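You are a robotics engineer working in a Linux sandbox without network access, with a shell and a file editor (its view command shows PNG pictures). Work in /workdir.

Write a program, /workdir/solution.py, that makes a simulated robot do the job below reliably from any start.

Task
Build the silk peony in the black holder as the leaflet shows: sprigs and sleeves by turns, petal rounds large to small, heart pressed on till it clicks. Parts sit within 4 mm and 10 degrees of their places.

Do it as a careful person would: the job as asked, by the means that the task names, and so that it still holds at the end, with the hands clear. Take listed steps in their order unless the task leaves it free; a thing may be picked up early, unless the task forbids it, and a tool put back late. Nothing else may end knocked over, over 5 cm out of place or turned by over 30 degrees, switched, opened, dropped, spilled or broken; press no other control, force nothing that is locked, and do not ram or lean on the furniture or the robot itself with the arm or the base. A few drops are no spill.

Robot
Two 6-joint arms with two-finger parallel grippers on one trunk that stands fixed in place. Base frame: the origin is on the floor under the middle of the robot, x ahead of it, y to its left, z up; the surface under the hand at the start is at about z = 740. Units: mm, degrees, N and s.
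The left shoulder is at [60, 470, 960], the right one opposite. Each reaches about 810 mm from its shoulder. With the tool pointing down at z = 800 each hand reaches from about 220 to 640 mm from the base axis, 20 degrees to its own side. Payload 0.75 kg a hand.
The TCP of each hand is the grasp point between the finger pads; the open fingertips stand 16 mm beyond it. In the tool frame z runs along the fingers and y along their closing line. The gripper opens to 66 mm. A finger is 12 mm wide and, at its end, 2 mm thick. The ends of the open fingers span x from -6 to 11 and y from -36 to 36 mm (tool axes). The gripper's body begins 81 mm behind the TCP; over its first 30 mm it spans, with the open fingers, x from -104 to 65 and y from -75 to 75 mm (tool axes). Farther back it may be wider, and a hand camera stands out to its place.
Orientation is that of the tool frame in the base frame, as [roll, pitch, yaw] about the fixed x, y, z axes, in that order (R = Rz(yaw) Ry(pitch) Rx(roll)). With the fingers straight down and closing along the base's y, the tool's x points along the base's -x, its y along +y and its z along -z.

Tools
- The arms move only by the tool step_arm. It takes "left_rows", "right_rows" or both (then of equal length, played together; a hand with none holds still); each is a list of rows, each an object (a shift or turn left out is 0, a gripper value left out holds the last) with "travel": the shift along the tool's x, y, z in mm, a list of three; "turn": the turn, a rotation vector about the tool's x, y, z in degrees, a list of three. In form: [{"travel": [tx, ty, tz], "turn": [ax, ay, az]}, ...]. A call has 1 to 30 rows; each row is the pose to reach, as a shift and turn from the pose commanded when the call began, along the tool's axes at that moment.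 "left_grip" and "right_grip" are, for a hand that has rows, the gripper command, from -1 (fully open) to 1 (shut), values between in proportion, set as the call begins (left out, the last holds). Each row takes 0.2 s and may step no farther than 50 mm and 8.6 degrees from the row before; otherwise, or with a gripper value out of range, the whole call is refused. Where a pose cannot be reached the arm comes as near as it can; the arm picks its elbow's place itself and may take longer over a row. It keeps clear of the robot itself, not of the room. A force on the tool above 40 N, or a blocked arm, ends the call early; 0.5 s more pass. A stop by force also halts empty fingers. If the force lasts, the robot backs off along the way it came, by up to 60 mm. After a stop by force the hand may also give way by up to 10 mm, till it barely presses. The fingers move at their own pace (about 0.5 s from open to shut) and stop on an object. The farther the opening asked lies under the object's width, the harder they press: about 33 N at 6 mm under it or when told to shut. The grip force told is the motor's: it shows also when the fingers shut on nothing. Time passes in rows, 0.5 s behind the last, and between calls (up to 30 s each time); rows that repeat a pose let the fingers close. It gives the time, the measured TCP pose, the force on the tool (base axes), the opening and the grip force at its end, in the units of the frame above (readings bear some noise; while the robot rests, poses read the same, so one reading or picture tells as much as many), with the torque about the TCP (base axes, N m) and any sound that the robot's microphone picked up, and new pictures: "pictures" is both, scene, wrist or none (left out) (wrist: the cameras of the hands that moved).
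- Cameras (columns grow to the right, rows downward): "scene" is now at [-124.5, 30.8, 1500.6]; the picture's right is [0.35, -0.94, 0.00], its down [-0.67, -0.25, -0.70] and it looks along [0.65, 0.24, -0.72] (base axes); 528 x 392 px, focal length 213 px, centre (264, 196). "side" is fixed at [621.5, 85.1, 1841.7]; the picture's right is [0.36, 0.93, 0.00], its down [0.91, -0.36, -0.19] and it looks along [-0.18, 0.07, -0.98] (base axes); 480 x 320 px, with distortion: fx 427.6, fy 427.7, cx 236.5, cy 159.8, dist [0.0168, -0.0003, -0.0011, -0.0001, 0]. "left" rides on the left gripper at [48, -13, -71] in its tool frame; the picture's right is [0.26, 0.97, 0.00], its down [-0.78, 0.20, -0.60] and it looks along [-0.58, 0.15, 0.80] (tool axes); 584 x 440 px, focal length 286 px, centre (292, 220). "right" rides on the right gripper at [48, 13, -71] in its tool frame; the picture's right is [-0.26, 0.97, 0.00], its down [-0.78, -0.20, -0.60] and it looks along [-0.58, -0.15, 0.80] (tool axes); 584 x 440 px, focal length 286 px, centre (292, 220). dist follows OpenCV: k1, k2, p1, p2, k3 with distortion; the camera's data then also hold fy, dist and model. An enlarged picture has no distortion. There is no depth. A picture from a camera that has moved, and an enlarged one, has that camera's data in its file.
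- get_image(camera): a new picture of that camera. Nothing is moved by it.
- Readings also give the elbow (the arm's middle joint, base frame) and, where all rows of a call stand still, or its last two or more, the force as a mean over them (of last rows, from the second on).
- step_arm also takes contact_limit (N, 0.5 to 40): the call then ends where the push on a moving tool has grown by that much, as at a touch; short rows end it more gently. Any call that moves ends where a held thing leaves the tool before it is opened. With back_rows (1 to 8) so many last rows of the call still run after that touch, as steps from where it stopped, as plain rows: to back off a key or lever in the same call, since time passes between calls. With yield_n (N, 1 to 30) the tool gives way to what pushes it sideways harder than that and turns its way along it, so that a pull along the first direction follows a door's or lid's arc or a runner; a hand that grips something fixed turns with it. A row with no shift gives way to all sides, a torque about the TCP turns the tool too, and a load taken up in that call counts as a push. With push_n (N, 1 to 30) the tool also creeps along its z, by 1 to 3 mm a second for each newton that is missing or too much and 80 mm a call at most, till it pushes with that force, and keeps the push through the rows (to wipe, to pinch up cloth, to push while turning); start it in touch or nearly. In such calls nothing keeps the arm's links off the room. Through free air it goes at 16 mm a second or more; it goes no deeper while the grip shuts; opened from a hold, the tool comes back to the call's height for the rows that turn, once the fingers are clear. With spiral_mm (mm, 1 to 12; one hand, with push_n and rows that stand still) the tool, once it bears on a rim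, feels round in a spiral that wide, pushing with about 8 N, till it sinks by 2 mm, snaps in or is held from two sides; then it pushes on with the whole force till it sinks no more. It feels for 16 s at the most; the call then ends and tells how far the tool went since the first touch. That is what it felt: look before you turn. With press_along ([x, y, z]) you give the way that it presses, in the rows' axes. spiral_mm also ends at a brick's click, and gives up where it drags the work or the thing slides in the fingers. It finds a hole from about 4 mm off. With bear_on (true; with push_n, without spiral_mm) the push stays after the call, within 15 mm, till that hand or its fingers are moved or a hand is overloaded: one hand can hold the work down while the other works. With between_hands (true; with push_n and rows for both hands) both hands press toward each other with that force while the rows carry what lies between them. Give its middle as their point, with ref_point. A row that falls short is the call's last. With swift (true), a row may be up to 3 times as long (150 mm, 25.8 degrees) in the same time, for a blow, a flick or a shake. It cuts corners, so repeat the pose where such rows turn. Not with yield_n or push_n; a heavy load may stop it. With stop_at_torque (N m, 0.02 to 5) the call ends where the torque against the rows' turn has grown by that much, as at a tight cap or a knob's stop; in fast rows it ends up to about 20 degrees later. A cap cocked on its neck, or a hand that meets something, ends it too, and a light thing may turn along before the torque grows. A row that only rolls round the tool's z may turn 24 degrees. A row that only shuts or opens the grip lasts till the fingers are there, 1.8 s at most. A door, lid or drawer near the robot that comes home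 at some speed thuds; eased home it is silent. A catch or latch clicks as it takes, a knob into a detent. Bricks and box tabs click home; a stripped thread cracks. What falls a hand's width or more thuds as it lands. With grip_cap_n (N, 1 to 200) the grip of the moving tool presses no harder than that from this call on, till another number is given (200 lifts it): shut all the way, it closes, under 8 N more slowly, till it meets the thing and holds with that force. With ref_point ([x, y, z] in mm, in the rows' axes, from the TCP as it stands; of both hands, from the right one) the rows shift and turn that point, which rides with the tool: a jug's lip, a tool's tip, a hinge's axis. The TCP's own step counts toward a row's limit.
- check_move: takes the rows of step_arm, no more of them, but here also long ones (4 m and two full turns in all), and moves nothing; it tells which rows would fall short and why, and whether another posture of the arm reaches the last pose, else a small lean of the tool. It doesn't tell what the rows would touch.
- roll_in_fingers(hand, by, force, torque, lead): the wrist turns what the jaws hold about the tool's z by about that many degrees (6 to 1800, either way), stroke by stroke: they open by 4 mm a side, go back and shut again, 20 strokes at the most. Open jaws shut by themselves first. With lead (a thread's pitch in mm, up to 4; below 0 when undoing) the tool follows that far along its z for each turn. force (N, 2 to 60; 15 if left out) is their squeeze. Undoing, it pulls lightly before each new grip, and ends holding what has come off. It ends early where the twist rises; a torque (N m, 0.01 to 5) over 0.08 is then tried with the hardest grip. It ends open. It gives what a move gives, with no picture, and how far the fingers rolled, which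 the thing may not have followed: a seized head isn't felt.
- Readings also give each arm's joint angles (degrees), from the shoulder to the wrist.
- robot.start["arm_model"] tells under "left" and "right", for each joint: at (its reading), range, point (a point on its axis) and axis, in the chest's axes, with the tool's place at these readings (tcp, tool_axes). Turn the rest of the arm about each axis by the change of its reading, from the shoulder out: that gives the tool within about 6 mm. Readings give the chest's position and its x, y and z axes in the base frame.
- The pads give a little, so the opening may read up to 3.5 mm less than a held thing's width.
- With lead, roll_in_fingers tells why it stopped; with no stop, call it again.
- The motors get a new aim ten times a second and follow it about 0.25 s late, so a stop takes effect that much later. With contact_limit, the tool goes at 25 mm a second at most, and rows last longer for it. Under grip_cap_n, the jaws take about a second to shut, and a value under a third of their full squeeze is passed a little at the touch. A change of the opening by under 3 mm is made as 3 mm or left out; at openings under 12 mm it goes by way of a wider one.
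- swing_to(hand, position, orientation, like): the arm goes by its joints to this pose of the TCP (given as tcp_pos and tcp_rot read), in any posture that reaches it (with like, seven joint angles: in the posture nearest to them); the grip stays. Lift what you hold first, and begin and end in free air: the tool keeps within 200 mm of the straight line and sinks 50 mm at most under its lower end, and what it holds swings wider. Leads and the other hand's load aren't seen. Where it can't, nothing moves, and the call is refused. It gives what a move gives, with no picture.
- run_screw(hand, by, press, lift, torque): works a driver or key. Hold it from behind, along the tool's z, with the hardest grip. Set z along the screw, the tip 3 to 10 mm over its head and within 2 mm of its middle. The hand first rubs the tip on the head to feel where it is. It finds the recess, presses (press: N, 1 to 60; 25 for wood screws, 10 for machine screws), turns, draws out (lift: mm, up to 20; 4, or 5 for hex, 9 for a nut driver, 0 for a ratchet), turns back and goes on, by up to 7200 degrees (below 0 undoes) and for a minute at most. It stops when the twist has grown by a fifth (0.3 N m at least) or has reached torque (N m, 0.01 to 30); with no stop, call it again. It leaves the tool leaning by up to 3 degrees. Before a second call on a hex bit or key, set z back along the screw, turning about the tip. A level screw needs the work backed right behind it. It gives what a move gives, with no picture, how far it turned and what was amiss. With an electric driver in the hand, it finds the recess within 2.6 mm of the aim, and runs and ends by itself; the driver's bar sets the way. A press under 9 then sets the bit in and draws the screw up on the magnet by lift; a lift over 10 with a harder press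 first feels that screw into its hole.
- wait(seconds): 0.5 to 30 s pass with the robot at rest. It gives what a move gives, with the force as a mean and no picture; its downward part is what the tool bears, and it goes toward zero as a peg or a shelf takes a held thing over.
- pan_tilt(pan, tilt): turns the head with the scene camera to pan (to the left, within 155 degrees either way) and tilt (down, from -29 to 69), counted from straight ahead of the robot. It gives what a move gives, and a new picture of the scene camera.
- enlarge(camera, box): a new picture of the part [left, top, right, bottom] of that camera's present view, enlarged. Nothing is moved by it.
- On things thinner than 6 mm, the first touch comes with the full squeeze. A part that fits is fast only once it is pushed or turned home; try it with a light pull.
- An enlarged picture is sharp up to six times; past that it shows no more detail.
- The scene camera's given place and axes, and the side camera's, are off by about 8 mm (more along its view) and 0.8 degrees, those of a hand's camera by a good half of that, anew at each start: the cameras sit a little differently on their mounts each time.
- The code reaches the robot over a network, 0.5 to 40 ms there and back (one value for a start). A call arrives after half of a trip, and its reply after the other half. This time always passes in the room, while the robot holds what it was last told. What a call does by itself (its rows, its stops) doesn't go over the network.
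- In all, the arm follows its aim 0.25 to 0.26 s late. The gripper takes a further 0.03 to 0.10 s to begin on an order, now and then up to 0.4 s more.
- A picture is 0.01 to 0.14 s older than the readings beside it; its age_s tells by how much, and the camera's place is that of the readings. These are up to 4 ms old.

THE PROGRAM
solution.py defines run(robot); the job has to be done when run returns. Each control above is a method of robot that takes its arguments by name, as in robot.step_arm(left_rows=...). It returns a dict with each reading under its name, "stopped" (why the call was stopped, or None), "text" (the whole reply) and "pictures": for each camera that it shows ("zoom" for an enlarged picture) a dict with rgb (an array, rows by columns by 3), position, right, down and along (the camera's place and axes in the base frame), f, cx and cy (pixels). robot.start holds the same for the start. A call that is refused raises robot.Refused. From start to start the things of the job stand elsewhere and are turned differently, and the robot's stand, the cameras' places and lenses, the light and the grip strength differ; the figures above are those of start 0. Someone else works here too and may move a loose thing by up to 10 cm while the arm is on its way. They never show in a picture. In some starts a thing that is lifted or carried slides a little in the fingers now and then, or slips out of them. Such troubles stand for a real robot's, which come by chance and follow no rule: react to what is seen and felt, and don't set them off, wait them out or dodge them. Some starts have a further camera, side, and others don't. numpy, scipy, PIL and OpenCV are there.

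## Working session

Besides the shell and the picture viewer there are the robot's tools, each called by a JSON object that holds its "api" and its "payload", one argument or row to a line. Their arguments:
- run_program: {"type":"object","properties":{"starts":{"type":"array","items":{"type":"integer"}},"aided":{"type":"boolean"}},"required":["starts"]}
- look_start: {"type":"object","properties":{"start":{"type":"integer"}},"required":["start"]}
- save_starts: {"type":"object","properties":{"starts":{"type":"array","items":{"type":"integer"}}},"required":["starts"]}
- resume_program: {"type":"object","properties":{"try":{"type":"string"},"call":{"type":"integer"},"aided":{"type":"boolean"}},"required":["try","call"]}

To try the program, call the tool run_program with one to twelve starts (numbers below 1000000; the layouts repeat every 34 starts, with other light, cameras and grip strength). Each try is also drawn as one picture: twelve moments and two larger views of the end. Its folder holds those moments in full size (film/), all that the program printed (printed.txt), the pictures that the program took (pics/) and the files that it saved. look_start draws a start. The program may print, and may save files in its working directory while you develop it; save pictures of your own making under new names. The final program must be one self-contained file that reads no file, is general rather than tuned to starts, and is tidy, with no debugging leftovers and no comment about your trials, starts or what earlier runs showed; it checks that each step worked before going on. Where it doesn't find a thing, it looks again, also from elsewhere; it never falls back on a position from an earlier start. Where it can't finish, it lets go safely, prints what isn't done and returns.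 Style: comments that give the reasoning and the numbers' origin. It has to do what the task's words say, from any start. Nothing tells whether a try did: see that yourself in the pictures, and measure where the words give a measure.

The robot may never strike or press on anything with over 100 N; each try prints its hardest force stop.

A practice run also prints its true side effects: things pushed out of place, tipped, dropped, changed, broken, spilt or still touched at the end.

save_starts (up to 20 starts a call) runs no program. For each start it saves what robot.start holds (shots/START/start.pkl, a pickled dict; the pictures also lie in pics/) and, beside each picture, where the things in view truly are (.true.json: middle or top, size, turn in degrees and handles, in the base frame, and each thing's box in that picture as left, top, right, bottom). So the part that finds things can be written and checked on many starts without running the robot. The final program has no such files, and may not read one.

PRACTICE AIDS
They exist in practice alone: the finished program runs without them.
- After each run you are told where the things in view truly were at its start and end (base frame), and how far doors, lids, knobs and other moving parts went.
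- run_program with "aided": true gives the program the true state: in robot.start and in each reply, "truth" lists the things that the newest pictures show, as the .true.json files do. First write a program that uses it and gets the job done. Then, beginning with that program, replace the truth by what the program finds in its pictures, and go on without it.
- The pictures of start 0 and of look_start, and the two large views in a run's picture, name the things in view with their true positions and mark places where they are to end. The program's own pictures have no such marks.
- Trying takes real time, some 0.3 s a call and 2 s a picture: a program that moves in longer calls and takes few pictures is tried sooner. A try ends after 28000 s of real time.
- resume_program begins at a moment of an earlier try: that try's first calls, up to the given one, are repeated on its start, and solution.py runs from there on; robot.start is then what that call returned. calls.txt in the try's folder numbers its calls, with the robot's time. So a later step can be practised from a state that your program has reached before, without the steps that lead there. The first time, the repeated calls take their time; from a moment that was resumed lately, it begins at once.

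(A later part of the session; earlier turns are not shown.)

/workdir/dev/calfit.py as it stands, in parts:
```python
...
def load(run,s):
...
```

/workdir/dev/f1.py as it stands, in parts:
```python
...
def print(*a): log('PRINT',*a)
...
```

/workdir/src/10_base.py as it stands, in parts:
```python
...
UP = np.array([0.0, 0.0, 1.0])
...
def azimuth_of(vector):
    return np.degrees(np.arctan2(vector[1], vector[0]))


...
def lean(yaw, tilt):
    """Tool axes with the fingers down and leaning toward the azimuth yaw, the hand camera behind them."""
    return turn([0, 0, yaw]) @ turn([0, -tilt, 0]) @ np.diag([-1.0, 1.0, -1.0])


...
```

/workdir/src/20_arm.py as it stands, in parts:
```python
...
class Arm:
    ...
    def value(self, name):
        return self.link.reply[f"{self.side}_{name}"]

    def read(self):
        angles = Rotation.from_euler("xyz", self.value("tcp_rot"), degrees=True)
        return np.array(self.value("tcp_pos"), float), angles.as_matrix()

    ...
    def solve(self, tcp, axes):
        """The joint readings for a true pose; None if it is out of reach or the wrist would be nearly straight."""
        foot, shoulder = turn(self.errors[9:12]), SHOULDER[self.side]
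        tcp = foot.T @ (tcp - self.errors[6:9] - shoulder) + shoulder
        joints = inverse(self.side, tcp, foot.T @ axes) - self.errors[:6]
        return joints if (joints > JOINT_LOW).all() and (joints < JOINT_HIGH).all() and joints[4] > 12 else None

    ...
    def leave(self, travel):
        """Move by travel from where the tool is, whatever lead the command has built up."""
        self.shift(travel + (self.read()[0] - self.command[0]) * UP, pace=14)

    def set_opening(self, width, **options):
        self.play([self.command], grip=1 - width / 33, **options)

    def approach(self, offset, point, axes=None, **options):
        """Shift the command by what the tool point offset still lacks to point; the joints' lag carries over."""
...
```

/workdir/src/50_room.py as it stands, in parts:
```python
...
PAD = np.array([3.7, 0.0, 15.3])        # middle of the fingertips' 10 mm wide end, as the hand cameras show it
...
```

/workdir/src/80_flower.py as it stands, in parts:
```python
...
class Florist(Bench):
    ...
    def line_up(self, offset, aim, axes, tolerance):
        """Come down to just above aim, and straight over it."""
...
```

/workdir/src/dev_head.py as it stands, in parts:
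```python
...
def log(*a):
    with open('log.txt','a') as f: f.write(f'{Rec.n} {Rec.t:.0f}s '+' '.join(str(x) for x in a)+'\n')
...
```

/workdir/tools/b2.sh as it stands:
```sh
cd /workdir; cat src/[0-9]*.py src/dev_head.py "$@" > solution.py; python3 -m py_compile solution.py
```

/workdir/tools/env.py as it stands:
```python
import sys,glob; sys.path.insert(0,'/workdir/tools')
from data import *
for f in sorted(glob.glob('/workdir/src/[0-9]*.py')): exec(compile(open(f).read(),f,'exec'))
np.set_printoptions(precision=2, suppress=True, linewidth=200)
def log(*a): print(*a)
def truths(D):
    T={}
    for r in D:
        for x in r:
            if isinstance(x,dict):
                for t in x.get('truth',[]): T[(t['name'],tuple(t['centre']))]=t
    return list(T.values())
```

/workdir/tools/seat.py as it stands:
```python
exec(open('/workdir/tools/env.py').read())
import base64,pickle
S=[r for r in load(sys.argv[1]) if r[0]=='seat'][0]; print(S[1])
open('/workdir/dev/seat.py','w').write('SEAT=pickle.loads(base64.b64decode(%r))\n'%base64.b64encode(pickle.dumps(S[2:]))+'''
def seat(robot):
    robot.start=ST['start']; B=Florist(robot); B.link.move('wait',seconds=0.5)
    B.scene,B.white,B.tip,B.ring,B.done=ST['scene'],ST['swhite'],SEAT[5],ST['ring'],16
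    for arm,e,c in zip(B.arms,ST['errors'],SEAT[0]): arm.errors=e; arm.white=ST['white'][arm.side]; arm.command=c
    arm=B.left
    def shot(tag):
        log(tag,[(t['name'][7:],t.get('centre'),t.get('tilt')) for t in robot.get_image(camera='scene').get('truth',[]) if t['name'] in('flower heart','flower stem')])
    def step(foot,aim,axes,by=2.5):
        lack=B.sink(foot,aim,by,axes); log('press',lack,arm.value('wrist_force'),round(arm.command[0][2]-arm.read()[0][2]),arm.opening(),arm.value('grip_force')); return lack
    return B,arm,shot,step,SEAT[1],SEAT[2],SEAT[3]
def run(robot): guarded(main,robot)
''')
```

```bash
cd /workdir; cat /tmp/pr.py; python3 /tmp/pr.py 063 064 2>&1 | cut -c1-220 | head -60; ls runs | tail -40
```

```text
import re,glob,sys,numpy as np
v=lambda s,k=0:np.array(re.findall(r'\[(.*?)\]',s)[k].replace(',',' ').split(),float)
for f in sorted(sum((glob.glob(f'/workdir/runs/{b}*/log.txt') for b in sys.argv[1:]),[])):
    L=open(f).read().split('\n'); cur=[]; g=''
    for l in L:
        if 'gripped heart' in l: g=' '.join(l.split()[4:7:2])
        if 's press ' in l: cur.append((v(l)[2],v(l,1)[2],l))
        if 'snap' in l: cur.append('SNAP')
        if ('s eased' in l or 'TROUBLE' in l) and cur:
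            c=[x for x in cur if x!='SNAP']; z=np.array([x[0] for x in c]); F=np.array([x[1] for x in c])
            base=np.median(z[(F>7)&(F<16)]) if ((F>7)&(F<16)).any() else z[-1]
            k=np.argmax(z>base+1.5) if (z>base+1.5).any() else -1
            print(f[14:26],g,'SNAP' if 'SNAP' in cur else '----','n',len(c),'z',base.round(1),z[-1],'Fmax',F.max(),'slip at',(F[max(0,k-3):k+1].max(),) if k>=0 else ''); cur=[]
063_start210 14.4 18 SNAP n 7 z 7.3 8.28 Fmax 12.6 slip at 
063_start211 14.4 18 SNAP n 16 z 7.5 8.73 Fmax 20.0 slip at 
063_start212 14.6 18 SNAP n 11 z 6.7 7.88 Fmax 22.7 slip at 
063_start213 14.6 24 SNAP n 12 z 6.8 8.08 Fmax 15.9 slip at 
063_start214 14.8 34 SNAP n 21 z 7.2 8.01 Fmax 22.4 slip at 
063_start214 14.8 30 SNAP n 14 z 7.3 8.19 Fmax 15.5 slip at 
063_start215 14.7 37 SNAP n 18 z 7.0 7.42 Fmax 15.7 slip at 
063_start217 14.5 34 SNAP n 17 z 6.6 7.89 Fmax 19.3 slip at 
063_start218 14.6 34 SNAP n 16 z 6.7 8.1 Fmax 24.6 slip at 
063_start219 14.4 24 SNAP n 13 z 7.1 8.06 Fmax 15.5 slip at 
063_start220 14.7 18 SNAP n 16 z 7.1 8.11 Fmax 15.5 slip at 
063_start221 14.5 34 SNAP n 20 z 6.7 7.93 Fmax 21.2 slip at 
064_start253 14.5 24 SNAP n 19 z 6.9 7.22 Fmax 22.2 slip at 
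064_start256 14.4 34 SNAP n 4 z 7.0 8.1 Fmax 12.5 slip at 
064_start257 14.2 18 ---- n 25 z 7.4 14.47 Fmax 36.3 slip at (np.float64(22.3),)
064_start257 14.5 18 ---- n 23 z 7.4 13.39 Fmax 37.0 slip at (np.float64(22.2),)
064_start257 14.5 15 ---- n 23 z 6.9 8.62 Fmax 37.3 slip at (np.float64(37.3),)
064_start257 14.8 15 ---- n 23 z 7.4 8.87 Fmax 37.9 slip at 
064_start257 14.5 15 ---- n 22 z 6.8 8.04 Fmax 39.0 slip at 
064_start257 14.5 15 ---- n 22 z 7.6 9.26 Fmax 35.5 slip at (np.float64(34.8),)
064_start257 14.5 15 ---- n 23 z 7.3 8.64 Fmax 37.0 slip at 
064_start257 14.8 15 ---- n 23 z 7.7 9.08 Fmax 36.9 slip at 
064_start257 14.5 15 ---- n 19 z 4.9 6.64 Fmax 37.4 slip at (np.float64(29.5),)
064_start257 14.5 15 ---- n 22 z 6.8 8.0 Fmax 39.2 slip at 
064_start257 14.5 15 ---- n 20 z 5.7 7.33 Fmax 37.4 slip at (np.float64(37.4),)
064_start257 14.5 15 ---- n 21 z 6.5 7.97 Fmax 37.4 slip at 
064_start259 14.8 18 ---- n 21 z 7.4 13.08 Fmax 34.9 slip at (np.float64(22.5),)
064_start259 14.8 18 ---- n 28 z 7.4 13.25 Fmax 36.6 slip at (np.float64(24.3),)
064_start259 14.8 18 SNAP n 15 z 7.6 11.84 Fmax 24.3 slip at (np.float64(19.3),)
064_start260 14.6 40 SNAP n 13 z 7.0 7.8 Fmax 19.3 slip at 
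064_start261 14.5 37 SNAP n 17 z 6.6 7.4 Fmax 17.8 slip at 
064_start262 14.1 24 SNAP n 6 z 7.3 8.26 Fmax 17.3 slip at 
064_start267 14.8 18 SNAP n 17 z 7.6 8.95 Fmax 20.2 slip at 
058_start173
058_start174
058_start175
059_start161
060_start161
061_start161
062_start161
063_start210
063_start211
063_start212
063_start213
063_start214
063_start215
063_start216
063_start217
063_start218
063_start219
063_start220
063_start221
064_start247
064_start250
064_start253
064_start256
064_start257
064_start259
064_start260
064_start261
064_start262
064_start264
064_start265
064_start267
065_start257
066_start257
067_start259
068_start259
069_start259
070_start259
071_start259
072_start259
073_start259
```

```bash
cd /workdir; cat src/50_room.py; cat dev/seat.py dev/r3.py dev/r1.py; cat src/dev_head.py
```

```text
# ---------------------------------------------------------- keeping the hands clear

PAD = np.array([3.7, 0.0, 15.3])        # middle of the fingertips' 10 mm wide end, as the hand cameras show it
FLOWER_RADIUS = 72                      # half a sprig
SPAN = 720                              # how far from its shoulder a leaning hand still takes things off the table


def reach(side, points):
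    return norm((points - SHOULDER[side])[..., :2])


def shared(points):
    """Whether both hands get there. That patch is small, and all parts from the right have to pass through it."""
    return np.maximum(reach("left", points), reach("right", points)) < SPAN


def finger_points(opening):
    """Points on the fingers, which widen by 16 and 12 degrees and thicken from 10 mm behind their ends on."""
    return np.array([[x, way * (opening / 2 + thick), PAD[2] - back] for back in (0, 3, 6, 10, 15, 20, 27, 35, 45, 55)
                     for x in np.linspace(-1.4 - 0.29 * back, 8.9 + 0.22 * back, 4)
                     for thick in (0, 2.5 + 0.35 * max(0, back - 10)) for way in (-1, 1)])


# The gripper's body is a cross: the fingers' rail along y, and a narrower part along x.
BODY = np.array([[x, y, z] for x in np.linspace(-104, 65, 8) for y in np.linspace(-75, 75, 7) for z in (-81, -112, -145)
                 if abs(y) < 30 or abs(x) < 35] + [[48, -13, -62], [48, 13, -62]])


def arm_points(arm, joints, hand):
    """The hand's points (tool axes) and points round the forearm in the base frame, for each set of joint angles."""
    tcp, axes, wrist, elbow = true_chain(arm.side, np.atleast_2d(joints), arm.errors)
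    spine = wrist[:, None] + (elbow - wrist)[:, None] * np.linspace(0, 0.8, 9)[:, None]
    forearm = (spine[:, :, None] + 40 * np.r_[np.eye(3), -np.eye(3)]).reshape(len(tcp), -1, 3)
    return np.concatenate([tcp[:, None] + hand @ axes.transpose(0, 2, 1), forearm], 1)


class Room:
    """How high things stand on the table, cell by cell of the survey's chart."""

    def __init__(self, survey):
        self.chart = chart = survey.chart
        colours = survey.colours
        bare = survey.open & (colours.strength < 0.14) & (colours.light > -0.7)
        even = (abs(colours.blue - colours.red) < 0.08) & (ndimage.gaussian_gradient_magnitude(colours.light, 1.5) < 0.02)
        self.table = chart.outline(chart.points[tuple(blobs(~grown(~(bare & even), 6), 1)[0].T)])
        # Things may be put where there is no wood, even under a part. The table's edge shows up to 25 mm too near.
        wood = ~grown(~grown(~grown(~(colours["wood"] & survey.open), 1), 13), 12)
        self.spare = ~grown(~self.table, 25) & ~wood
        other = self.table & survey.open & ~bare
        for part in survey.parts:
            for middle, radius, top in part.discs():
                other &= ~chart.outline(cylinder(middle, radius + 5, TABLE, top + 4), survey.eye)
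        # Bare wood is the flat pin board or the stem's rest; what else is there is taken to be 40 mm high.
        self.fixed = np.where(grown(~grown(~other, 2), 3), TABLE + 9, TABLE)
        self.fixed[other & grown(~grown(~(other & ~colours["wood"]), 5), 20)] = TABLE + 40
        for cells in blobs(survey.paper, 3000):
            sheet = np.zeros(chart.shape, bool)
            sheet[tuple(cells.T)] = True
            sheet &= self.table[np.maximum(sheet.argmax(0) - 15, 0), np.arange(chart.shape[1])]      # it stands on the table
            if (colours.strength[sheet] > 0.3).sum() > 0.004 * sheet.sum():   # printed, so no wall: 235 mm high, leaning back a little
                self.fixed = np.maximum(self.fixed, TABLE + np.minimum(5 * np.cumsum(sheet, 0) * sheet, 235))
        self.fixed[[0, -1]] = self.fixed[:, [0, -1]] = TABLE

    def heights(self, discs):
        heights = self.fixed.astype(np.float32)
        for middle, radius, top in discs:
            mask = self.chart.outline(circle(middle, radius))
            heights[mask] = np.maximum(heights[mask], top)
        return Heights(self.chart, heights)


class Heights:
    def __init__(self, chart, heights):
        self.chart, self.exact = chart, heights
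        self.wide = cv2.dilate(heights, (disc(16) > 0.5).astype(np.uint8))     # nothing slips between points 25 mm apart

    def gap(self, points, exact=False):
        """Least height of the points over what stands below them, or distance from the robot's trunk."""
        gaps = points[..., 2] - (self.exact if exact else self.wide)[self.chart.index(points)]
        trunk = np.maximum(points[..., 0] - 80, abs(points[..., 1]) - 300)
        beam = np.maximum(points[..., 0] - 140, points[..., 2] - 990)       # it carries the shoulders
        return np.min([gaps, trunk, beam], 0).min(-1)


def clearance(arm, other, heights):
    """A function that gives, for sets of joint angles, the arm's room to the things and to the other arm."""
    hand = np.r_[BODY, finger_points(arm.opening())[::5], arm.load]
    obstacle = cKDTree(arm_points(other, other.joints(), np.r_[BODY, finger_points(other.opening()), other.load])[0])

    def room_at(joints):
        points = arm_points(arm, joints, hand)
        return np.minimum(heights.gap(points), obstacle.query(points, distance_upper_bound=80)[0].min(-1) - 15)

    return room_at


def plan_path(start, goal, room_at):
    """Corners in joint space of a free way from start to goal, by random trees from both ends; None if none is found."""

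    def advance(a, b):
        # A rising arm sags up to 20 mm under its command, so 35 mm are kept; near an end, where it is slow, less.
        joints = np.linspace(a, b, int(abs(b - a).max() / 2) + 2)
        gone, left = norm(joints[:, :3] - start[:3]), norm(joints[:, :3] - goal[:3])
        free = (room_at(joints) > np.minimum(np.minimum(first + 2 * gone, 5 + 2 * left), 35)) | (np.minimum(gone, left) < 2.5)
        return b if free.all() else joints[max(0, free.argmin() - 2)]

    def grow(tree, target):
        way = min(tree, key=lambda way: norm((way[-1] - target) * weights))
        tree.append(way + [advance(way[-1], target)])
        return tree[-1]

    def shorten(way):
        corners = [way[0]]
        while len(way) > 1:
            way = way[next((k for k in range(len(way) - 1, 1, -1) if advance(way[0], way[k]) is way[k]), 1):]
            corners.append(way[0])
        return corners

    random, weights = np.random.default_rng(0), np.array([1, 1, 1, 0.3, 0.5, 0.2])
    first = np.clip(room_at(start)[0], -30, 5)      # an arm that starts within the margins only has to draw away
    if advance(start, goal) is goal:
        return [goal]
    trees, ways = ([[start]], [[goal]]), []
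    for count in range(600):
        target = start + (goal - start) * random.uniform() + random.normal(size=6) * [15, 20, 20, 5, 10, 5]
        one = grow(trees[count % 2], np.clip(target, np.r_[JOINT_LOW[:4], 15, JOINT_LOW[5]], JOINT_HIGH))
        other = grow(trees[1 - count % 2], one[-1])
        if other[-1] is one[-1]:
            ways.append(shorten(other + one[-2::-1] if count % 2 else one + other[-2::-1]))
            if len(ways) == 8:
                break
    return min(ways, key=lambda way: norm(np.diff(way, axis=0) * weights).sum())[1:] if ways else None


# -------------------------------------------------------------------- grasps

# Height of the fingertips over the part's underside, its width there, the opening to come down with, and the squeeze.
# The calyx's sepals leave only the top of its hub free, and a hard squeeze wedges the fingers on them.
# The stamen ring is held by its filaments.
GRIP = {"round": (3.8, 13, 21, 200), "sprig": (3.5, 13, 22, 200), "sleeve": (11, 11, 24, 200), "calyx": (8.5, 13, 18, 12),
        "stamen": (10, 21, 30, 10), "heart": (11, 16, 27, 200), "stem": (52, 11, 36, 200)}
STEEPEST = {70: 30, 84: 34, 98: 40, 122: 55}        # the most that fingers in a cup can lean without touching its rim; else 43
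# The two smallest cups leave no room for fingers round their hubs. They are held by the rim, 9 mm up the fingers.
OUTSIDE = {42: (18, 40, 54, 10), 56: (22, 54, 66, 10)}
# A tipped calyx is pinched by its sepals, only to set it up again. Fingers across a lying stamen ring must leave its hub in sight.
TOPPLED = {"calyx": (3, 30, 50, 10), "stamen": (13, 21, 30, 10)}


class Grasp:
    """The fingers close level, leaning by tilt toward yaw; their point offset (tool axes) comes to point."""

    def __init__(self, part, yaw, tilt):
        self.yaw, self.tilt, self.axes = yaw, tilt, lean(yaw, tilt)
        grip = TOPPLED[part.kind] if part.kind in TOPPLED and part.lying() else OUTSIDE.get(part.width, GRIP[part.kind])
        self.height, self.width, self.opening, self.force = grip
        axis, self.point = part.axis, part.top - part.axis * (HUB_HEIGHT[part.kind] - self.height)
        if part.lying():                # the fingertips reach past its axis, as far as the table lets them
            self.offset = PAD - [0, 0, 5 if part.kind == "stem" and self.point[2] > STEM_REST - 4 else 2]
            if part.kind == "sleeve" and axis @ self.axes[:, 2] > 0:
                axis = -axis
        elif part.width in OUTSIDE:
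            self.offset = PAD - [0, 0, 9]
        else:                           # the lower corner of a leaning fingertip stays close to that height
            drop = 0.7 if part.kind == "calyx" else 1.8
            self.offset = PAD + [np.sign(tilt) * np.clip(5.2 - drop / max(abs(np.sin(np.radians(tilt))), 0.1), 0, 3), 0, 0]
        self.tcp = self.point - self.axes @ self.offset
        # A toppled part can be taken in one way only, so the fingers may then brush a leaf, which is charted 3 mm too high.
        self.room = -5 if part.lying() and part.kind != "stem" else 0.5
        self.up = unit(self.axes.T @ axis * [1, 0, 1])      # the part's axis and the middle of its underside, in tool axes
        self.foot = self.offset - self.up * self.height

    def upright(self, yaw, askew=0):
        """Tool axes that hold the part upright, or leaning by askew with the hand."""
        return lean(yaw, np.degrees(np.arctan2(-self.up[0], -self.up[2])) + askew)


SEAT=pickle.loads(base64.b64decode(b'gASV8gIAAAAAAAAoXZQojBZudW1weS5fY29yZS5tdWx0aWFycmF5lIwMX3JlY29uc3RydWN0lJOUjAVudW1weZSMB25kYXJyYXmUk5RLAIWUQwFilIeUUpQoSwFLA4WUaASMBWR0eXBllJOUjAJmOJSJiIeUUpQoSwOMATyUTk5OSv////9K/////0sAdJRiiUMYZc2pzx/YfkAU47GnAp9oQJTXrO8vlI9AlHSUYmgDaAZLAIWUaAiHlFKUKEsBSwNLA4aUaBCJQ0jyY5fGGQPqv7ytLaBhauA/0jYw2vOm0T/Arm8na5TfPyd6pGTrdes/JXSzxfUmwr/p1jiu083Tv6n7Z0OMUZU/aL6zNRFs7r+UdJRihpRoA2gGSwCFlGgIh5RSlChLAUsDhZRoEIlDGBV0DFvWcnVAdgnZjzgwY0C9F8gFEimRQJR0lGJoA2gGSwCFlGgIh5RSlChLAUsDSwOGlGgQiUNIwek92sdw2L/qaDon0aXkv2cIi2mILOU/W9ZgmnK61r8dmYY7BG7oP99UyrqQQ+E/eQR83uFN6795uCLbeaedv2gPny11qeC/lHSUYoaUZWgDaAZLAIWUaAiHlFKUKEsBSwOFlGgQiUMYf9nLfouPfkD6rMn3KQVoQPypLJj71I5AlHSUYmgDaAZLAIWUaAiHlFKUKEsBSwNLA4aUaBCJQ0jsA7n00I7pv1VRCvMEbuE/yRX9Q9le0D9ygiv0aJngP/ugobwr1uo/J/QTq7hDxb8tnvtLLIXTvwAAAAAAAAAAkbSJdql57r+UdJRiaANoBksAhZRoCIeUUpQoSwFLA4WUaBCJQxgB82LHnHUhQAAAAAAAAACAn+hElXMuOUCUdJRiaANoBksAhZRoCIeUUpQoSwFLA4WUaBCJQxgsnvtLLIXTvwAAAAAAAACAkbSJdql57r+UdJRiaANoBksAhZRoCIeUUpQoSwFLA4WUaBCJQxjvvI7fLI9+QAoU81kM7WdAAAAAAADQjkCUdJRidJQu'))

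def seat(robot):
    robot.start=ST['start']; B=Florist(robot); B.link.move('wait',seconds=0.5)
    B.scene,B.white,B.tip,B.ring,B.done=ST['scene'],ST['swhite'],SEAT[5],ST['ring'],16
    for arm,e,c in zip(B.arms,ST['errors'],SEAT[0]): arm.errors=e; arm.white=ST['white'][arm.side]; arm.command=c
    arm=B.left
    def shot(tag):
        log(tag,[(t['name'][7:],t.get('centre'),t.get('tilt')) for t in robot.get_image(camera='scene').get('truth',[]) if t['name'] in('flower heart','flower stem')])
    def step(foot,aim,axes,by=2.5):
        lack=B.sink(foot,aim,by,axes); log('press',lack,arm.value('wrist_force'),round(arm.command[0][2]-arm.read()[0][2]),arm.opening(),arm.value('grip_force')); return lack
    return B,arm,shot,step,SEAT[1],SEAT[2],SEAT[3]
def run(robot): guarded(main,robot)
def main(robot):
    B=resumed(robot); end=min(len(STEPS),B.done+1)
    while B.done<end: B.attempt(B.step)
    log('DONE')
def run(robot): guarded(main,robot)
def main(robot):
    B=resumed(robot)
    while B.done<len(STEPS): B.attempt(B.step)
    log('DONE')
def run(robot): guarded(main,robot)
import pickle, time, traceback
np.set_printoptions(precision=2, suppress=True, linewidth=220)
class Rec:
    n=0; t=0
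    def __init__(s,robot): s.r=robot; s.start=robot.start; s.Refused=robot.Refused; dump('start',pack(robot.start))
    def __getattr__(s,name):
        def call(**k):
            r=getattr(s.r,name)(**k); Rec.n+=1; Rec.t=r.get('time',Rec.t)
            if 'heard' in r.get('text',''): log('HEARD',[l for l in r['text'].split('\n') if 'heard' in l])
            dump(name,Rec.n,{a:b for a,b in k.items() if 'rows' not in a},pack(r)); return r
        return call
def log(*a):
    with open('log.txt','a') as f: f.write(f'{Rec.n} {Rec.t:.0f}s '+' '.join(str(x) for x in a)+'\n')
def pack(r):
    r=dict(r)
    r['pictures']={k:dict(v,rgb=cv2.imencode('.png',v['rgb'])[1].tobytes()) for k,v in r.get('pictures',{}).items()}
    return r
def dump(tag,*a):
    with open('data.pkl','ab') as f: pickle.dump((tag,)+a,f)
_view=Arm.view
def view(self,picture):
    v=_view(self,picture); dump('view',Rec.n,self.side,v.place,v.axes,self.white); return v
Arm.view=view
def guarded(f,robot):
    try: f(Rec(robot))
    except Exception: log(traceback.format_exc()[-900:])
```

```bash
cd /workdir; cat dev/e20.py; echo ------; cat dev/e18.py 2>/dev/null; echo ------; cat dev/e17.py; echo -----; sed -n 1,113p src/10_base.py
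```

```text
def main(robot):
    B,arm,shot,step,aim,axes,foot=seat(robot)
    while arm.value('wrist_force')[2]<15: step(foot,aim,axes)
    shot('loaded')
    for k,a in enumerate((2,4,6,7,7,5,3,1,0,0,-2,-4,-6,-7,-7,-4,-2,0,0)):
        if B.link.clicked: break
        step(foot,aim,turn(a*axes[:,0]*[1,1,0]/norm(axes[:2,0]))@axes,0.7); shot(f'r{a}')
------
def main(robot):
    B=resumed(robot); arm=B.left; R=B.right
    def shot(tag=None):
        R.look(B.tip+5*UP,50)
        if tag: log(tag,[(t['name'],t['centre'],t['tilt']) for t in robot.get_image(camera='right').get('truth',[]) if t['name'] in('flower heart','stamen ring','flower stem')])
    let=B.let_go
    def let_go(away):
        if B.done<17: return let(away)
        aim,axes=B.last_entry; foot=B.held[2].foot
        az=55; ax=lean(az,72); eye=B.tip+25*UP-190*heading(az)
        q=R.solve(eye-ax@R.camera_on_hand(R.errors)[0],ax); B.travel(R,q); R.approach(np.zeros(3),*true_chain('right',q,R.errors)[:2])
        shot('before')
        for count in range(34):
            lack=B.sink(foot,aim,2.5)
            log('press',lack,arm.value('wrist_force'),round(arm.command[0][2]-arm.read()[0][2],1),arm.opening())
            if count%3==2: shot()
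            if norm(arm.value('wrist_force'))>37 or 'click' in B.link.reply['text']: break
        shot('pressed')
        for count in range(30):
            lack=B.sink(foot,aim,0) if False else arm.approach(foot,at_height(aim,arm.point(foot)[2]+4))
            lack=aim-arm.point(foot)
            log('ease',lack,arm.value('wrist_force'),round(arm.command[0][2]-arm.read()[0][2],1))
            if lack[2]<2: break
        shot('pulled')
    B.let_go=let_go
    B.fetch('heart',0); B.thread()
def run(robot): guarded(main,robot)
------
def main(robot):
    B=resumed(robot); arm=B.left; R=B.right
    R.set_opening(66)
    az=60; axes=lean(az,72); eye=B.tip+25*UP-190*heading(az)
    q=R.solve(eye-axes@R.camera_on_hand(R.errors)[0],axes); B.travel(R,q); R.approach(np.zeros(3),*true_chain('right',q,R.errors)[:2])
    def shot(tag):
        R.look(B.tip+5*UP,80)
        log(tag,[(t['name'],t['centre'],t['tilt']) for t in robot.get_image(camera='right').get('truth',[]) if t['name'] in('flower heart','stamen ring','flower stem')])
    shot('before')
    top=np.array([450,19,994.]); part=Part('heart',top); g=Grasp(part,azimuth_of(arm.outward(B.tip)),27)
    arm.set_opening(30)
    B.travel(arm,arm.solve(g.tcp+45*UP,g.axes))
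    B.come_down(arm,g.offset,g.point+1.5*UP,g.axes,1.5); shot('around')
    arm.set_opening(0,grip_cap_n=200); shot('gripped %s'%arm.opening())
    for k in range(12):
        arm.approach(g.offset,at_height(B.tip,arm.point(g.offset)[2]+4)); log(arm.point(g.offset),arm.value('wrist_force'))
        if arm.point(g.offset)[2]>g.point[2]+9: break
    shot('pulled')
    B.line_up(g.offset,at_height(B.tip,g.point[2]+1),g.axes,1); shot('lowered')
    arm.set_opening(30); arm.leave(50*UP); shot('released')
def run(robot): guarded(main,robot)
-----
import contextlib
import copy
import itertools
import re

import cv2
import numpy as np
from scipy import ndimage
from scipy.optimize import least_squares
from scipy.spatial import cKDTree
from scipy.spatial.transform import Rotation

TABLE = 740.0
UP = np.array([0.0, 0.0, 1.0])


class Trouble(Exception):
    """A step that could not be done; the text says which and why."""


# ------------------------------------------------------------------ geometry

def turn(vector):
    """Rotation matrix (or matrices) of a rotation vector in degrees."""
    return Rotation.from_rotvec(np.array(vector, float), degrees=True).as_matrix()


def turn_of(matrix):
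    return Rotation.from_matrix(matrix).as_rotvec(degrees=True)


def norm(vector):
    return np.linalg.norm(vector, axis=-1)


def unit(vector):
    return np.asarray(vector, float) / norm(vector)[..., None]


def heading(azimuth):
    return np.array([np.cos(np.radians(azimuth)), np.sin(np.radians(azimuth)), 0.0])


def azimuth_of(vector):
    return np.degrees(np.arctan2(vector[1], vector[0]))


def wrap(angle, period=360.0):
    return (angle + period / 2) % period - period / 2


def at_height(point, z):
    return np.array([point[0], point[1], z], float)


def lean(yaw, tilt):
    """Tool axes with the fingers down and leaning toward the azimuth yaw, the hand camera behind them."""
    return turn([0, 0, yaw]) @ turn([0, -tilt, 0]) @ np.diag([-1.0, 1.0, -1.0])


# ---------------------------------------------------------------- kinematics
# Link lengths and joint ranges are those of robot.start["arm_model"]; the third of its seven joints is locked.

SHOULDER = {"left": np.array([60.0, 470.0, 960.0]), "right": np.array([60.0, -470.0, 960.0])}
MIRROR = {"left": -1.0, "right": 1.0}
UPPER_ARM = np.array([60.0, 0.0, 300.0])
FOREARM, HAND = 300.0, 200.0
FLANGE = np.array([[0, 0, 1.0], [0, 1, 0], [-1, 0, 0]])
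# The elbow is straight at 11 degrees; 22 costs only 3 mm of reach and leaves room to correct.
JOINT_LOW = np.array([-165.0, -95.0, 22.0, -160.0, -100.0, -160.0])
JOINT_HIGH = np.array([165.0, 68.5, 160.0, 160.0, 120.0, 160.0])


def about(axis, angle):
    """Rotation matrices about a coordinate axis, for an array of angles."""
    cos, sin = np.cos(np.radians(angle)), np.sin(np.radians(angle))
    i, j = (axis + 1) % 3, (axis + 2) % 3
    matrix = np.zeros(np.shape(angle) + (3, 3))
    matrix[..., axis, axis] = 1
    matrix[..., i, i] = matrix[..., j, j] = cos
    matrix[..., i, j], matrix[..., j, i] = -sin, sin
    return matrix


def forward(side, joints):
    """TCP, tool axes, wrist and elbow for one set of joint angles or for an array of them."""
    q, mirror = np.moveaxis(np.asarray(joints, float), -1, 0), MIRROR[side]
    axes = about(2, mirror * q[0]) @ about(1, q[1])
    elbow = SHOULDER[side] + axes @ UPPER_ARM
    axes = axes @ about(1, q[2] - 90)
    wrist = elbow + FOREARM * axes[..., 0]
    axes = axes @ about(0, mirror * q[3]) @ about(1, q[4]) @ about(0, mirror * q[5])
    return wrist + HAND * axes[..., 0], axes @ FLANGE, wrist, elbow


def inverse(side, tcp, axes, near=None):
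    """Joint angles, elbow up; the wrist is bent down unless near asks otherwise. Too far gives a straight elbow."""
    mirror, upper = MIRROR[side], norm(UPPER_ARM)
    wrist = tcp - HAND * axes[:, 2] - SHOULDER[side]
    waist = azimuth_of(wrist)
    bend = np.arccos(np.clip((wrist @ wrist - upper ** 2 - FOREARM ** 2) / (2 * upper * FOREARM), -1, 1))
    kink = np.arctan2(UPPER_ARM[0], UPPER_ARM[2])
    inner = np.arctan2(FOREARM * np.sin(bend), upper + FOREARM * np.cos(bend))
    shoulder = np.degrees(np.arctan2(norm(wrist[:2]), wrist[2]) - inner - kink)
    elbow = np.degrees(bend + kink)
    rest = (about(2, waist) @ about(1, shoulder + elbow - 90)).T @ axes @ FLANGE.T
    roll, pitch, spin = np.degrees([np.arctan2(rest[1, 0], -rest[2, 0]), np.arccos(np.clip(rest[0, 0], -1, 1)),
                                    np.arctan2(rest[0, 1], rest[0, 2])])
    plain = np.array([mirror * waist, shoulder, elbow, mirror * roll, pitch, mirror * spin])
    flipped = np.r_[plain[:3], wrap(plain[3] + 180), -pitch, wrap(plain[5] + 180)]
    if near is not None and norm(flipped - near) < norm(plain - near):
        return flipped
    return plain
```

```bash
cd /workdir; grep -n "PROFILE =" -A8 src/35_close.py; grep -n "HUB_HEIGHT =" -A2 src/30_survey.py; cat dev/e19.py; tail -5 runs/072_start259/log.txt | cut -c1-200; ls runs/071_start259/pics | tail -5
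```

```text
83:PROFILE = {"sleeve": ((5.5, 0), (5.5, 22)), "stem": ((4.5, 0), (5.5, 2), (5.5, 60), (4.5, 62)), "stamen": ((6.5, 0), (11.2, 14.5), (10.4, 15.8)),
84-           "heart": ((6, 0), (8.2, 11), (8.2, 13.4), (5.8, 15.6), (3, 16.6), (0, 17)), "calyx": ((6.5, 0), (15.5, 9.5), (6.5, 12))}
85-
86-
87-def fit_outline(views, white, part):
88-    """Top and axis of a small part, however it lies, from its outline in several views; and the mean miss in mm."""
89-    shape = np.concatenate([circle(UP * (height - HUB_HEIGHT[part.kind] / 2), radius) for radius, height in PROFILE[part.kind]])
90-    middle, ways, reaches, centres = part.top - part.axis * HUB_HEIGHT[part.kind] / 2, circle(0, 1)[:, :2], [], []
91-    for view in views:
6:HUB_HEIGHT = {"round": 7.5, "sprig": 8.5, "sleeve": 22, "calyx": 12, "stamen": 7, "heart": 16, "holder": 40, "stem": 62}
7-HUB_RADIUS = {"round": 6.5, "sprig": 6.5, "sleeve": 5.5, "calyx": 6.5, "stamen": 6.5, "heart": 6, "stem": 5.5}
8-TIPPED = 49                                     # degrees by which the calyx leans when it rests on two of its sepals
W=12.5; TILT=None; DX=2.2
def main(robot):
    B=resumed(robot); arm=B.left; R=B.right
    def shot(tag):
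        R.look(B.tip+8*UP,45)
        log(tag,[(t['name'][7:],t.get('centre'),t.get('tilt')) for t in robot.get_image(camera='scene').get('truth',[]) if t['name'] in('flower heart','flower stem')])
    def step(foot,aim,axes,by=2.5):
        lack=B.sink(foot,aim,by,axes); log('press',lack,arm.value('wrist_force'),round(arm.command[0][2]-arm.read()[0][2]),arm.opening(),arm.value('grip_force')); return lack
    def press(grasp,aim,axes):
        foot=grasp.foot
        while step(foot,aim,axes)[2]<6.8: pass
        shot('seated'); dump('seat',Rec.n,[a.command for a in B.arms],aim,axes,foot,grasp.up,B.tip)
        arm.set_opening(24)
        corner=PAD+[5.2,0,0]
        top=aim+(15-7.2)*UP
        for _ in range(12):
            if (top-arm.point(corner))[2]<-5: break
            arm.approach(corner,at_height(aim,arm.point(corner)[2]+5),axes)
        arm.set_opening(W); shot('narrow')
        for k in range(30):
            step(corner,top,axes)
            if arm.value('wrist_force')[2]>8 and arm.opening()>W+0.2: break
        shot('touch')
        arm.set_opening(0); shot('shut')
        for k in range(50):
            step(corner,top,axes)
            if k%3==2: shot('p')
            if B.link.clicked or arm.value('wrist_force')[2]>32: break
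        shot('end')
        raise SystemError
    B.press=press
    B.attempt(B.step)
def run(robot): guarded(main,robot)
44 167s r-2 [('stem', [342.0, 254.0, 757.0], 90)]
45 168s press [  0.4    0.5  254.83] [3.0, -2.9, 31.4] 223 29.9 0.1
46 168s r0 [('stem', [342.0, 254.0, 757.0], 90)]
47 169s press [ -0.07   0.41 255.22] [1.8, -1.2, 33.4] 222 29.9 0.2
48 169s r0 [('stem', [342.0, 254.0, 757.0], 90)]
1792_right.png
1794_right.json
1794_right.png
1796_right.json
1796_right.png
```

```bash
cd /workdir; cat > dev/e21.py <<'E'
W=11
def main(robot):
    B,arm,shot,step,aim,axes,foot=seat(robot)
    shot('start')
    arm.set_opening(26); shot('opened')
    arm.leave(30*UP)
    yaw=azimuth_of(-axes[:,0]); up=lean(yaw,0)
    top=aim+(15.6-7.2)*UP
    log('reach',arm.solve(top-up@PAD,up))
    arm.set_opening(W)
    for h in (40,38): arm.approach(PAD,top+h*UP,up)
    B.line_up(PAD,top,up,0.5); shot('above')
    for k in range(50):
        step(PAD,top,up)
        if k%3==2: shot('p')
        if B.link.clicked or arm.value('wrist_force')[2]>35: break
    shot('end')
E
python3 tools/state.py 064_start259 16; sh tools/b2.sh dev/r.py dev/seat.py dev/e21.py
```

```text
(no output)
```

{"api": "resume_program", "payload": {
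  "try": "071_start259",
  "call": 1149,
  "aided": true
}}

```text
start 259: the program ran to its end; ended at 1658 s after 45 calls; force stops 0; side effects: peony heart is still touched; picture: runs/074_start259/film.png
truly, at the start (base frame, mm): stem holder middle [490.0, 196.0, 760.0], turned -102.0 degrees; flower stem middle [342.0, 254.0, 757.0], turned 176.0 degrees; leaf sprig middle [432.0, -104.0, 746.0], turned -86.0 degrees; stem sleeve middle [398.0, 112.0, 751.0], turned -144.0 degrees; leaf sprig middle [495.0, -130.0, 746.0], turned -91.0 degrees; stem sleeve middle [402.0, -53.0, 745.0], turned -105.0 degrees; leaf sprig middle [598.0, -111.0, 746.0], turned 124.0 degrees; stem sleeve middle [441.0, -275.0, 751.0], turned -160.0 degrees; calyx middle [548.0, -301.0, 746.0], turned -45.0 degrees; petal round middle [620.0, 468.0, 747.0], turned -94.0 degrees; petal round middle [463.0, 345.0, 751.0], turned -65.0 degrees; petal round middle [412.0, 492.0, 754.0], turned 174.0 degrees; petal round middle [607.0, 332.0, 754.0], turned 148.0 degrees; petal round middle [624.0, 9.0, 753.0], turned -2.0 degrees; petal round middle [436.0, 24.0, 752.0], turned -91.0 degrees; petal round middle [529.0, 64.0, 750.0], turned 150.0 degrees
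truly, at the end (base frame, mm): stem holder middle [490.0, 196.0, 760.0], turned -102.0 degrees; leaf sprig middle [490.0, 197.0, 817.0], turned -73.0 degrees; leaf sprig middle [490.0, 197.0, 848.0], turned 1.0 degrees; leaf sprig middle [490.0, 196.0, 879.0], turned -128.0 degrees; petal round middle [490.0, 197.0, 923.0], turned -127.0 degrees; petal round middle [490.0, 196.0, 935.0], turned -81.0 degrees; petal round middle [489.0, 196.0, 945.0], turned 170.0 degrees; petal round middle [490.0, 197.0, 953.0], turned 144.0 degrees; petal round middle [490.0, 197.0, 959.0], turned -27.0 degrees; petal round middle [490.0, 197.0, 965.0], turned -72.0 degrees; petal round middle [490.0, 196.0, 971.0], turned 151.0 degrees; stamen ring middle [490.0, 196.0, 976.0], turned 121.0 degrees; flower heart middle [489.0, 196.0, 985.0], turned 116.0 degrees; stem rest middle [346.0, 282.0, 750.0], turned 175.0 degrees; leaflet middle [825.0, 211.0, 873.0], turned -97.0 degrees; small parts board middle [364.0, -75.0, 747.0], turned -90.0 degrees
```

```bash
cd /workdir; cut -c1-170 runs/074_start259/log.txt | tail -50
```

```text
2 1631s start [('heart', [490.0, 198.0, 988.0], 1)]
4 1633s opened [('heart', [490.0, 197.0, 988.0], 0)]
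5 1634s reach [33.01 34.26 48.97 -1.88 97.07  2.48]
14 1642s above 0 [-0.05  0.22 -2.09]
15 1642s above [('heart', [490.0, 197.0, 988.0], 0)]
16 1642s press [ 0.61 -0.74 -1.19] [18.4, -12.8, 6.7] 22 10.4 0.1
17 1643s press [ 1.03 -1.16 -1.29] [-3.4, 1.1, -3.7] 19 10.4 0.1
18 1644s press [ 0.93 -1.16 -1.59] [-7.2, 4.3, -5.7] 16 10.4 0.1
19 1644s p [('heart', [490.0, 197.0, 988.0], 0)]
20 1645s press [ 0.4  -0.41 -1.89] [-8.2, 4.6, -3.7] 14 10.4 0.0
21 1645s press [-0.25  0.7  -3.8 ] [-13.6, 8.2, -5.6] 9 10.4 0.1
22 1646s press [ 0.03 -0.25 -3.59] [-17.3, 11.1, -6.8] 7 10.4 0.1
23 1646s p [('heart', [490.0, 197.0, 988.0], 0)]
24 1647s press [-0.27 -0.05 -3.59] [-2.6, 2.1, 2.5] 4 10.4 0.1
25 1648s press [-1.47 -0.5  -1.17] [-10.1, 8.1, -1.8] 4 10.4 0.0
26 1648s press [-0.88  1.42  0.03] [13.3, -8.8, 14.7] 3 10.8 0.4
27 1648s p [('heart', [489.0, 196.0, 988.0], 7)]
28 1649s press [0.58 1.55 0.2 ] [14.2, -10.6, 17.4] 1 10.8 0.8
29 1650s press [0.93 0.19 0.3 ] [-9.1, 4.6, 4.5] -2 10.8 0.3
30 1651s press [ 0.64 -0.72  0.1 ] [-6.4, 3.0, 7.7] -5 10.8 0.3
31 1651s p [('heart', [488.0, 198.0, 987.0], 7)]
32 1651s press [ 0.15 -0.42  0.2 ] [-12.5, 7.7, 5.5] -7 10.8 0.3
33 1652s press [-0.48 -0.31  0.51] [-10.7, 7.4, 7.8] -9 10.8 0.5
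34 1653s press [-1.47  0.58  0.84] [8.2, -5.8, 20.7] -11 10.8 0.3
35 1653s p [('heart', [490.0, 197.0, 987.0], 8)]
36 1654s press [-0.36 -0.03  0.73] [-2.4, 1.0, 15.4] -14 10.8 0.6
37 1654s press [0.07 0.05 0.73] [0.5, -0.1, 19.3] -17 10.8 0.9
38 1655s press [1.15 0.26 0.9 ] [-13.5, 10.0, 12.3] -19 10.8 0.7
39 1655s p [('heart', [487.0, 197.0, 987.0], 9)]
40 1656s press [0.69 0.77 1.89] [-3.6, 2.2, 20.7] -20 10.8 0.2
41 1657s press [-0.74  1.79  2.01] [5.1, -4.5, 27.7] -23 10.8 0.5
42 1657s press [-0.22  1.23  2.  ] [-2.1, 0.6, 24.6] -25 10.8 0.3
43 1657s p [('heart', [489.0, 195.0, 985.0], 7)]
44 1658s press [-0.8   0.52  2.1 ] [13.6, -10.8, 35.3] -28 10.8 0.3
45 1658s end [('heart', [489.0, 196.0, 985.0], 7)]
```

```bash
cd /workdir; cat > /tmp/g.py <<'E'
import pickle,glob,sys,re,numpy as np
for d in sorted(glob.glob('/workdir/runs/063*')+glob.glob('/workdir/runs/064*')):
    L=open(d+'/log.txt').read().split('\n')
    calls=[int(l.split()[0]) for l in L if 's press ' in l]
    if not calls: continue
    f=open(d+'/data.pkl','rb'); out=[]
    try:
        while True:
            r=pickle.load(f)
            if r[0]=='step_arm' and r[1] in calls[:40]: out.append((r[3]['left_grip_force'],r[3]['left_gripper_width']))
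    except EOFError: pass
    out=np.array(out); print(d[14:],out[0],out[-1],len(calls))
E
python3 /tmp/g.py; grep -a "gripped heart\|press\|shove\|snap\|eased" runs/064_start259/log.txt | cut -c1-150 | sed -n '1,24p;54,75p'
```

```text
063_start210 [33.  14.4] [32.9 14.4] 7
063_start211 [29.9 14.4] [29.6 14.4] 16
063_start212 [32.9 14.6] [32.5 14.6] 11
063_start213 [33.1 14.6] [32.9 14.6] 12
063_start214 [24.2 14.8] [24.3 14.8] 35
063_start215 [28.3 14.7] [27.6 14.7] 18
063_start217 [32.7 14.5] [33.  14.5] 17
063_start218 [33.  14.6] [33.1 14.6] 16
063_start219 [29.2 14.4] [29.2 14.4] 13
063_start220 [22.7 14.7] [23.  14.7] 16
063_start221 [31.6 14.5] [31.9 14.5] 20
064_start253 [32.9 14.5] [33.1 14.5] 19
064_start256 [29.9 14.4] [29.8 14.4] 4
064_start257 [31.1 14.2] [30.8 14.8] 266
064_start259 [30.7 14.8] [31.  14.8] 64
064_start260 [33.1 14.6] [33.3 14.6] 13
064_start261 [31.5 14.5] [31.9 14.7] 17
064_start262 [26.7 14.1] [26.3 14.1] 6
064_start267 [23.8 14.8] [23.6 14.8] 17
1082 1550s gripped heart 14.8 34.27247343955884 18 [-0.32  0.   -0.95] [ 7.55 -0.   26.25]
1107 1586s gripped heart 14.8 -52.41970181554561 18 [-0.32  0.   -0.95] [10.37 -0.   25.45]
1132 1616s press [0.82 0.56 5.78] [1.9, -0.8, 0.5] -2 [-0.25 -0.67 -0.05]
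1133 1617s press [ 2.49 -0.13  6.34] [-11.1, 6.8, -4.1] -4 [-0.24 -0.1  -0.16]
1134 1618s press [-0.11 -0.25  7.  ] [-11.2, 6.5, -2.1] -6 [ 0.06 -0.15  0.33]
1135 1618s press [-0.87  0.77  6.96] [-9.4, 5.3, 0.9] -8 [-0.21 -0.24 -0.13]
1136 1619s press [-1.34  0.45  7.05] [-4.4, 3.6, 3.2] -11 [-0.37 -0.14  0.  ]
1137 1620s press [-1.62 -0.21  6.99] [2.5, -2.1, 10.2] -13 [-0.05 -0.33  0.03]
1138 1621s press [-1.9   0.43  7.39] [2.4, -0.5, 10.7] -15 [-0.15 -0.5   0.04]
1139 1622s press [-0.97  1.17  7.48] [10.5, -5.9, 16.9] -18 [-0.23 -0.45  0.01]
1140 1622s press [0.04 0.87 7.57] [5.4, -2.1, 16.5] -20 [-0.21 -0.23  0.07]
1141 1623s press [0.11 1.02 7.56] [6.7, -4.0, 19.7] -23 [-0.34 -0.27  0.05]
1142 1624s press [0.33 0.56 7.57] [5.8, -3.7, 20.1] -25 [-0.21 -0.23  0.08]
1143 1624s press [ 0.32 -0.7   7.56] [-2.8, 1.8, 16.5] -28 [-0.08 -0.21 -0.39]
1144 1625s press [-0.09 -1.23  7.79] [-7.4, 4.8, 16.2] -30 [ 0.   -0.25  0.04]
1145 1626s press [ 0.28 -0.21  7.56] [-7.0, 3.6, 17.4] -33 [-0.24 -0.1   0.04]
1146 1627s press [-0.32  0.19  8.46] [-8.2, 7.6, 15.9] -34 [-0.24 -0.1   0.04]
1147 1627s press [-1.14  0.65  9.57] [0.5, 0.9, 22.5] -36 [-0.16 -0.15  0.08]
1148 1628s press [-1.73  0.19 10.09] [4.5, -2.1, 23.8] -38 [-0.05 -0.33  0.05]
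1149 1629s press [-1.05  0.05 11.89] [4.1, -0.5, 25.2] -39 [ 0.06 -0.16  0.05]
1150 1630s press [-1.93  0.93 12.7 ] [9.4, -5.8, 30.7] -40 [-0.15 -0.5  -0.03]
1151 1630s press [-1.39  1.31 12.98] [7.4, -4.4, 31.8] -42 [-0.31 -0.41  0.01]
1152 1631s press [-1.15  1.19 13.08] [11.7, -6.2, 34.9] -45 [-0.26 -0.32  0.  ]
1153 1635s eased [ 2.63  0.25 10.56] [3.7, -2.2, -1.0] [ 0.05  0.2  -0.13]
1322 1809s press [-0.69  1.17 13.25] [-8.2, 5.5, 36.6] -54 [-0.2  -0.37 -0.45]
1323 1814s eased [ 1.26 -0.81 12.38] [3.2, -2.8, -1.0] [ 0.2   0.11 -0.04]
1368 1860s gripped heart 14.8 -65.78061972144536 18 [-0.31  0.   -0.95] [ 7.62  0.   25.63]
1390 1890s press [-0.84  0.57  6.16] [1.1, -1.9, 3.9] 2 [-0.09 -0.35  0.29]
1391 1891s press [-0.24  0.41  7.36] [2.3, -1.9, 7.0] 1 [ 0.03 -0.33 -0.17]
1392 1892s press [-1.05 -0.44  7.4 ] [6.3, -5.0, 11.6] -2 [-0.46 -0.04 -0.16]
1393 1893s press [-1.29 -0.32  7.49] [2.7, -1.1, 10.9] -4 [-0.51 -0.13 -0.15]
1394 1894s press [-0.65  0.76  7.66] [9.2, -5.9, 15.6] -6 [-0.09 -0.35  0.3 ]
1395 1894s press [-0.51  0.65  7.68] [6.5, -3.9, 16.7] -9 [ 0.15 -0.5  -0.  ]
1396 1895s press [-0.26  1.07  7.82] [7.7, -5.7, 19.0] -11 [-0.31 -0.35 -0.05]
1397 1896s press [0.07 0.75 7.82] [7.7, -4.5, 18.9] -14 [-0.26 -0.27 -0.16]
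1398 1896s press [0.08 0.55 7.83] [2.7, -2.0, 19.0] -16 [-0.26 -0.26  0.04]
1399 1897s press [ 0.09 -0.51  7.74] [3.1, -1.3, 19.3] -19 [-0.13 -0.23  0.07]
1400 1898s press [ 0.87 -1.05  8.05] [-9.7, 5.7, 14.5] -21 [-0.02 -0.05  0.07]
1401 1899s press [ 0.6  -1.27  8.75] [-9.4, 5.3, 17.4] -23 [0.03 0.03 0.06]
1402 1899s press [-0.16 -0.79 10.86] [-8.9, 6.6, 17.2] -23 [0.08 0.12 0.07]
1403 1900s press [-2.11  0.74 10.85] [-0.4, 1.5, 20.7] -26 [-0.23 -0.4   0.09]
1404 1901s HEARD ['heard: snap']
1404 1901s press [-2.42  1.34 11.84] [1.5, -1.2, 24.3] -27 [-0.26 -0.62 -0.17]
1405 1904s eased [ 0.63 -0.31  8.28] [-11.2, 6.8, -5.3] [0.37 0.42 0.17]
```

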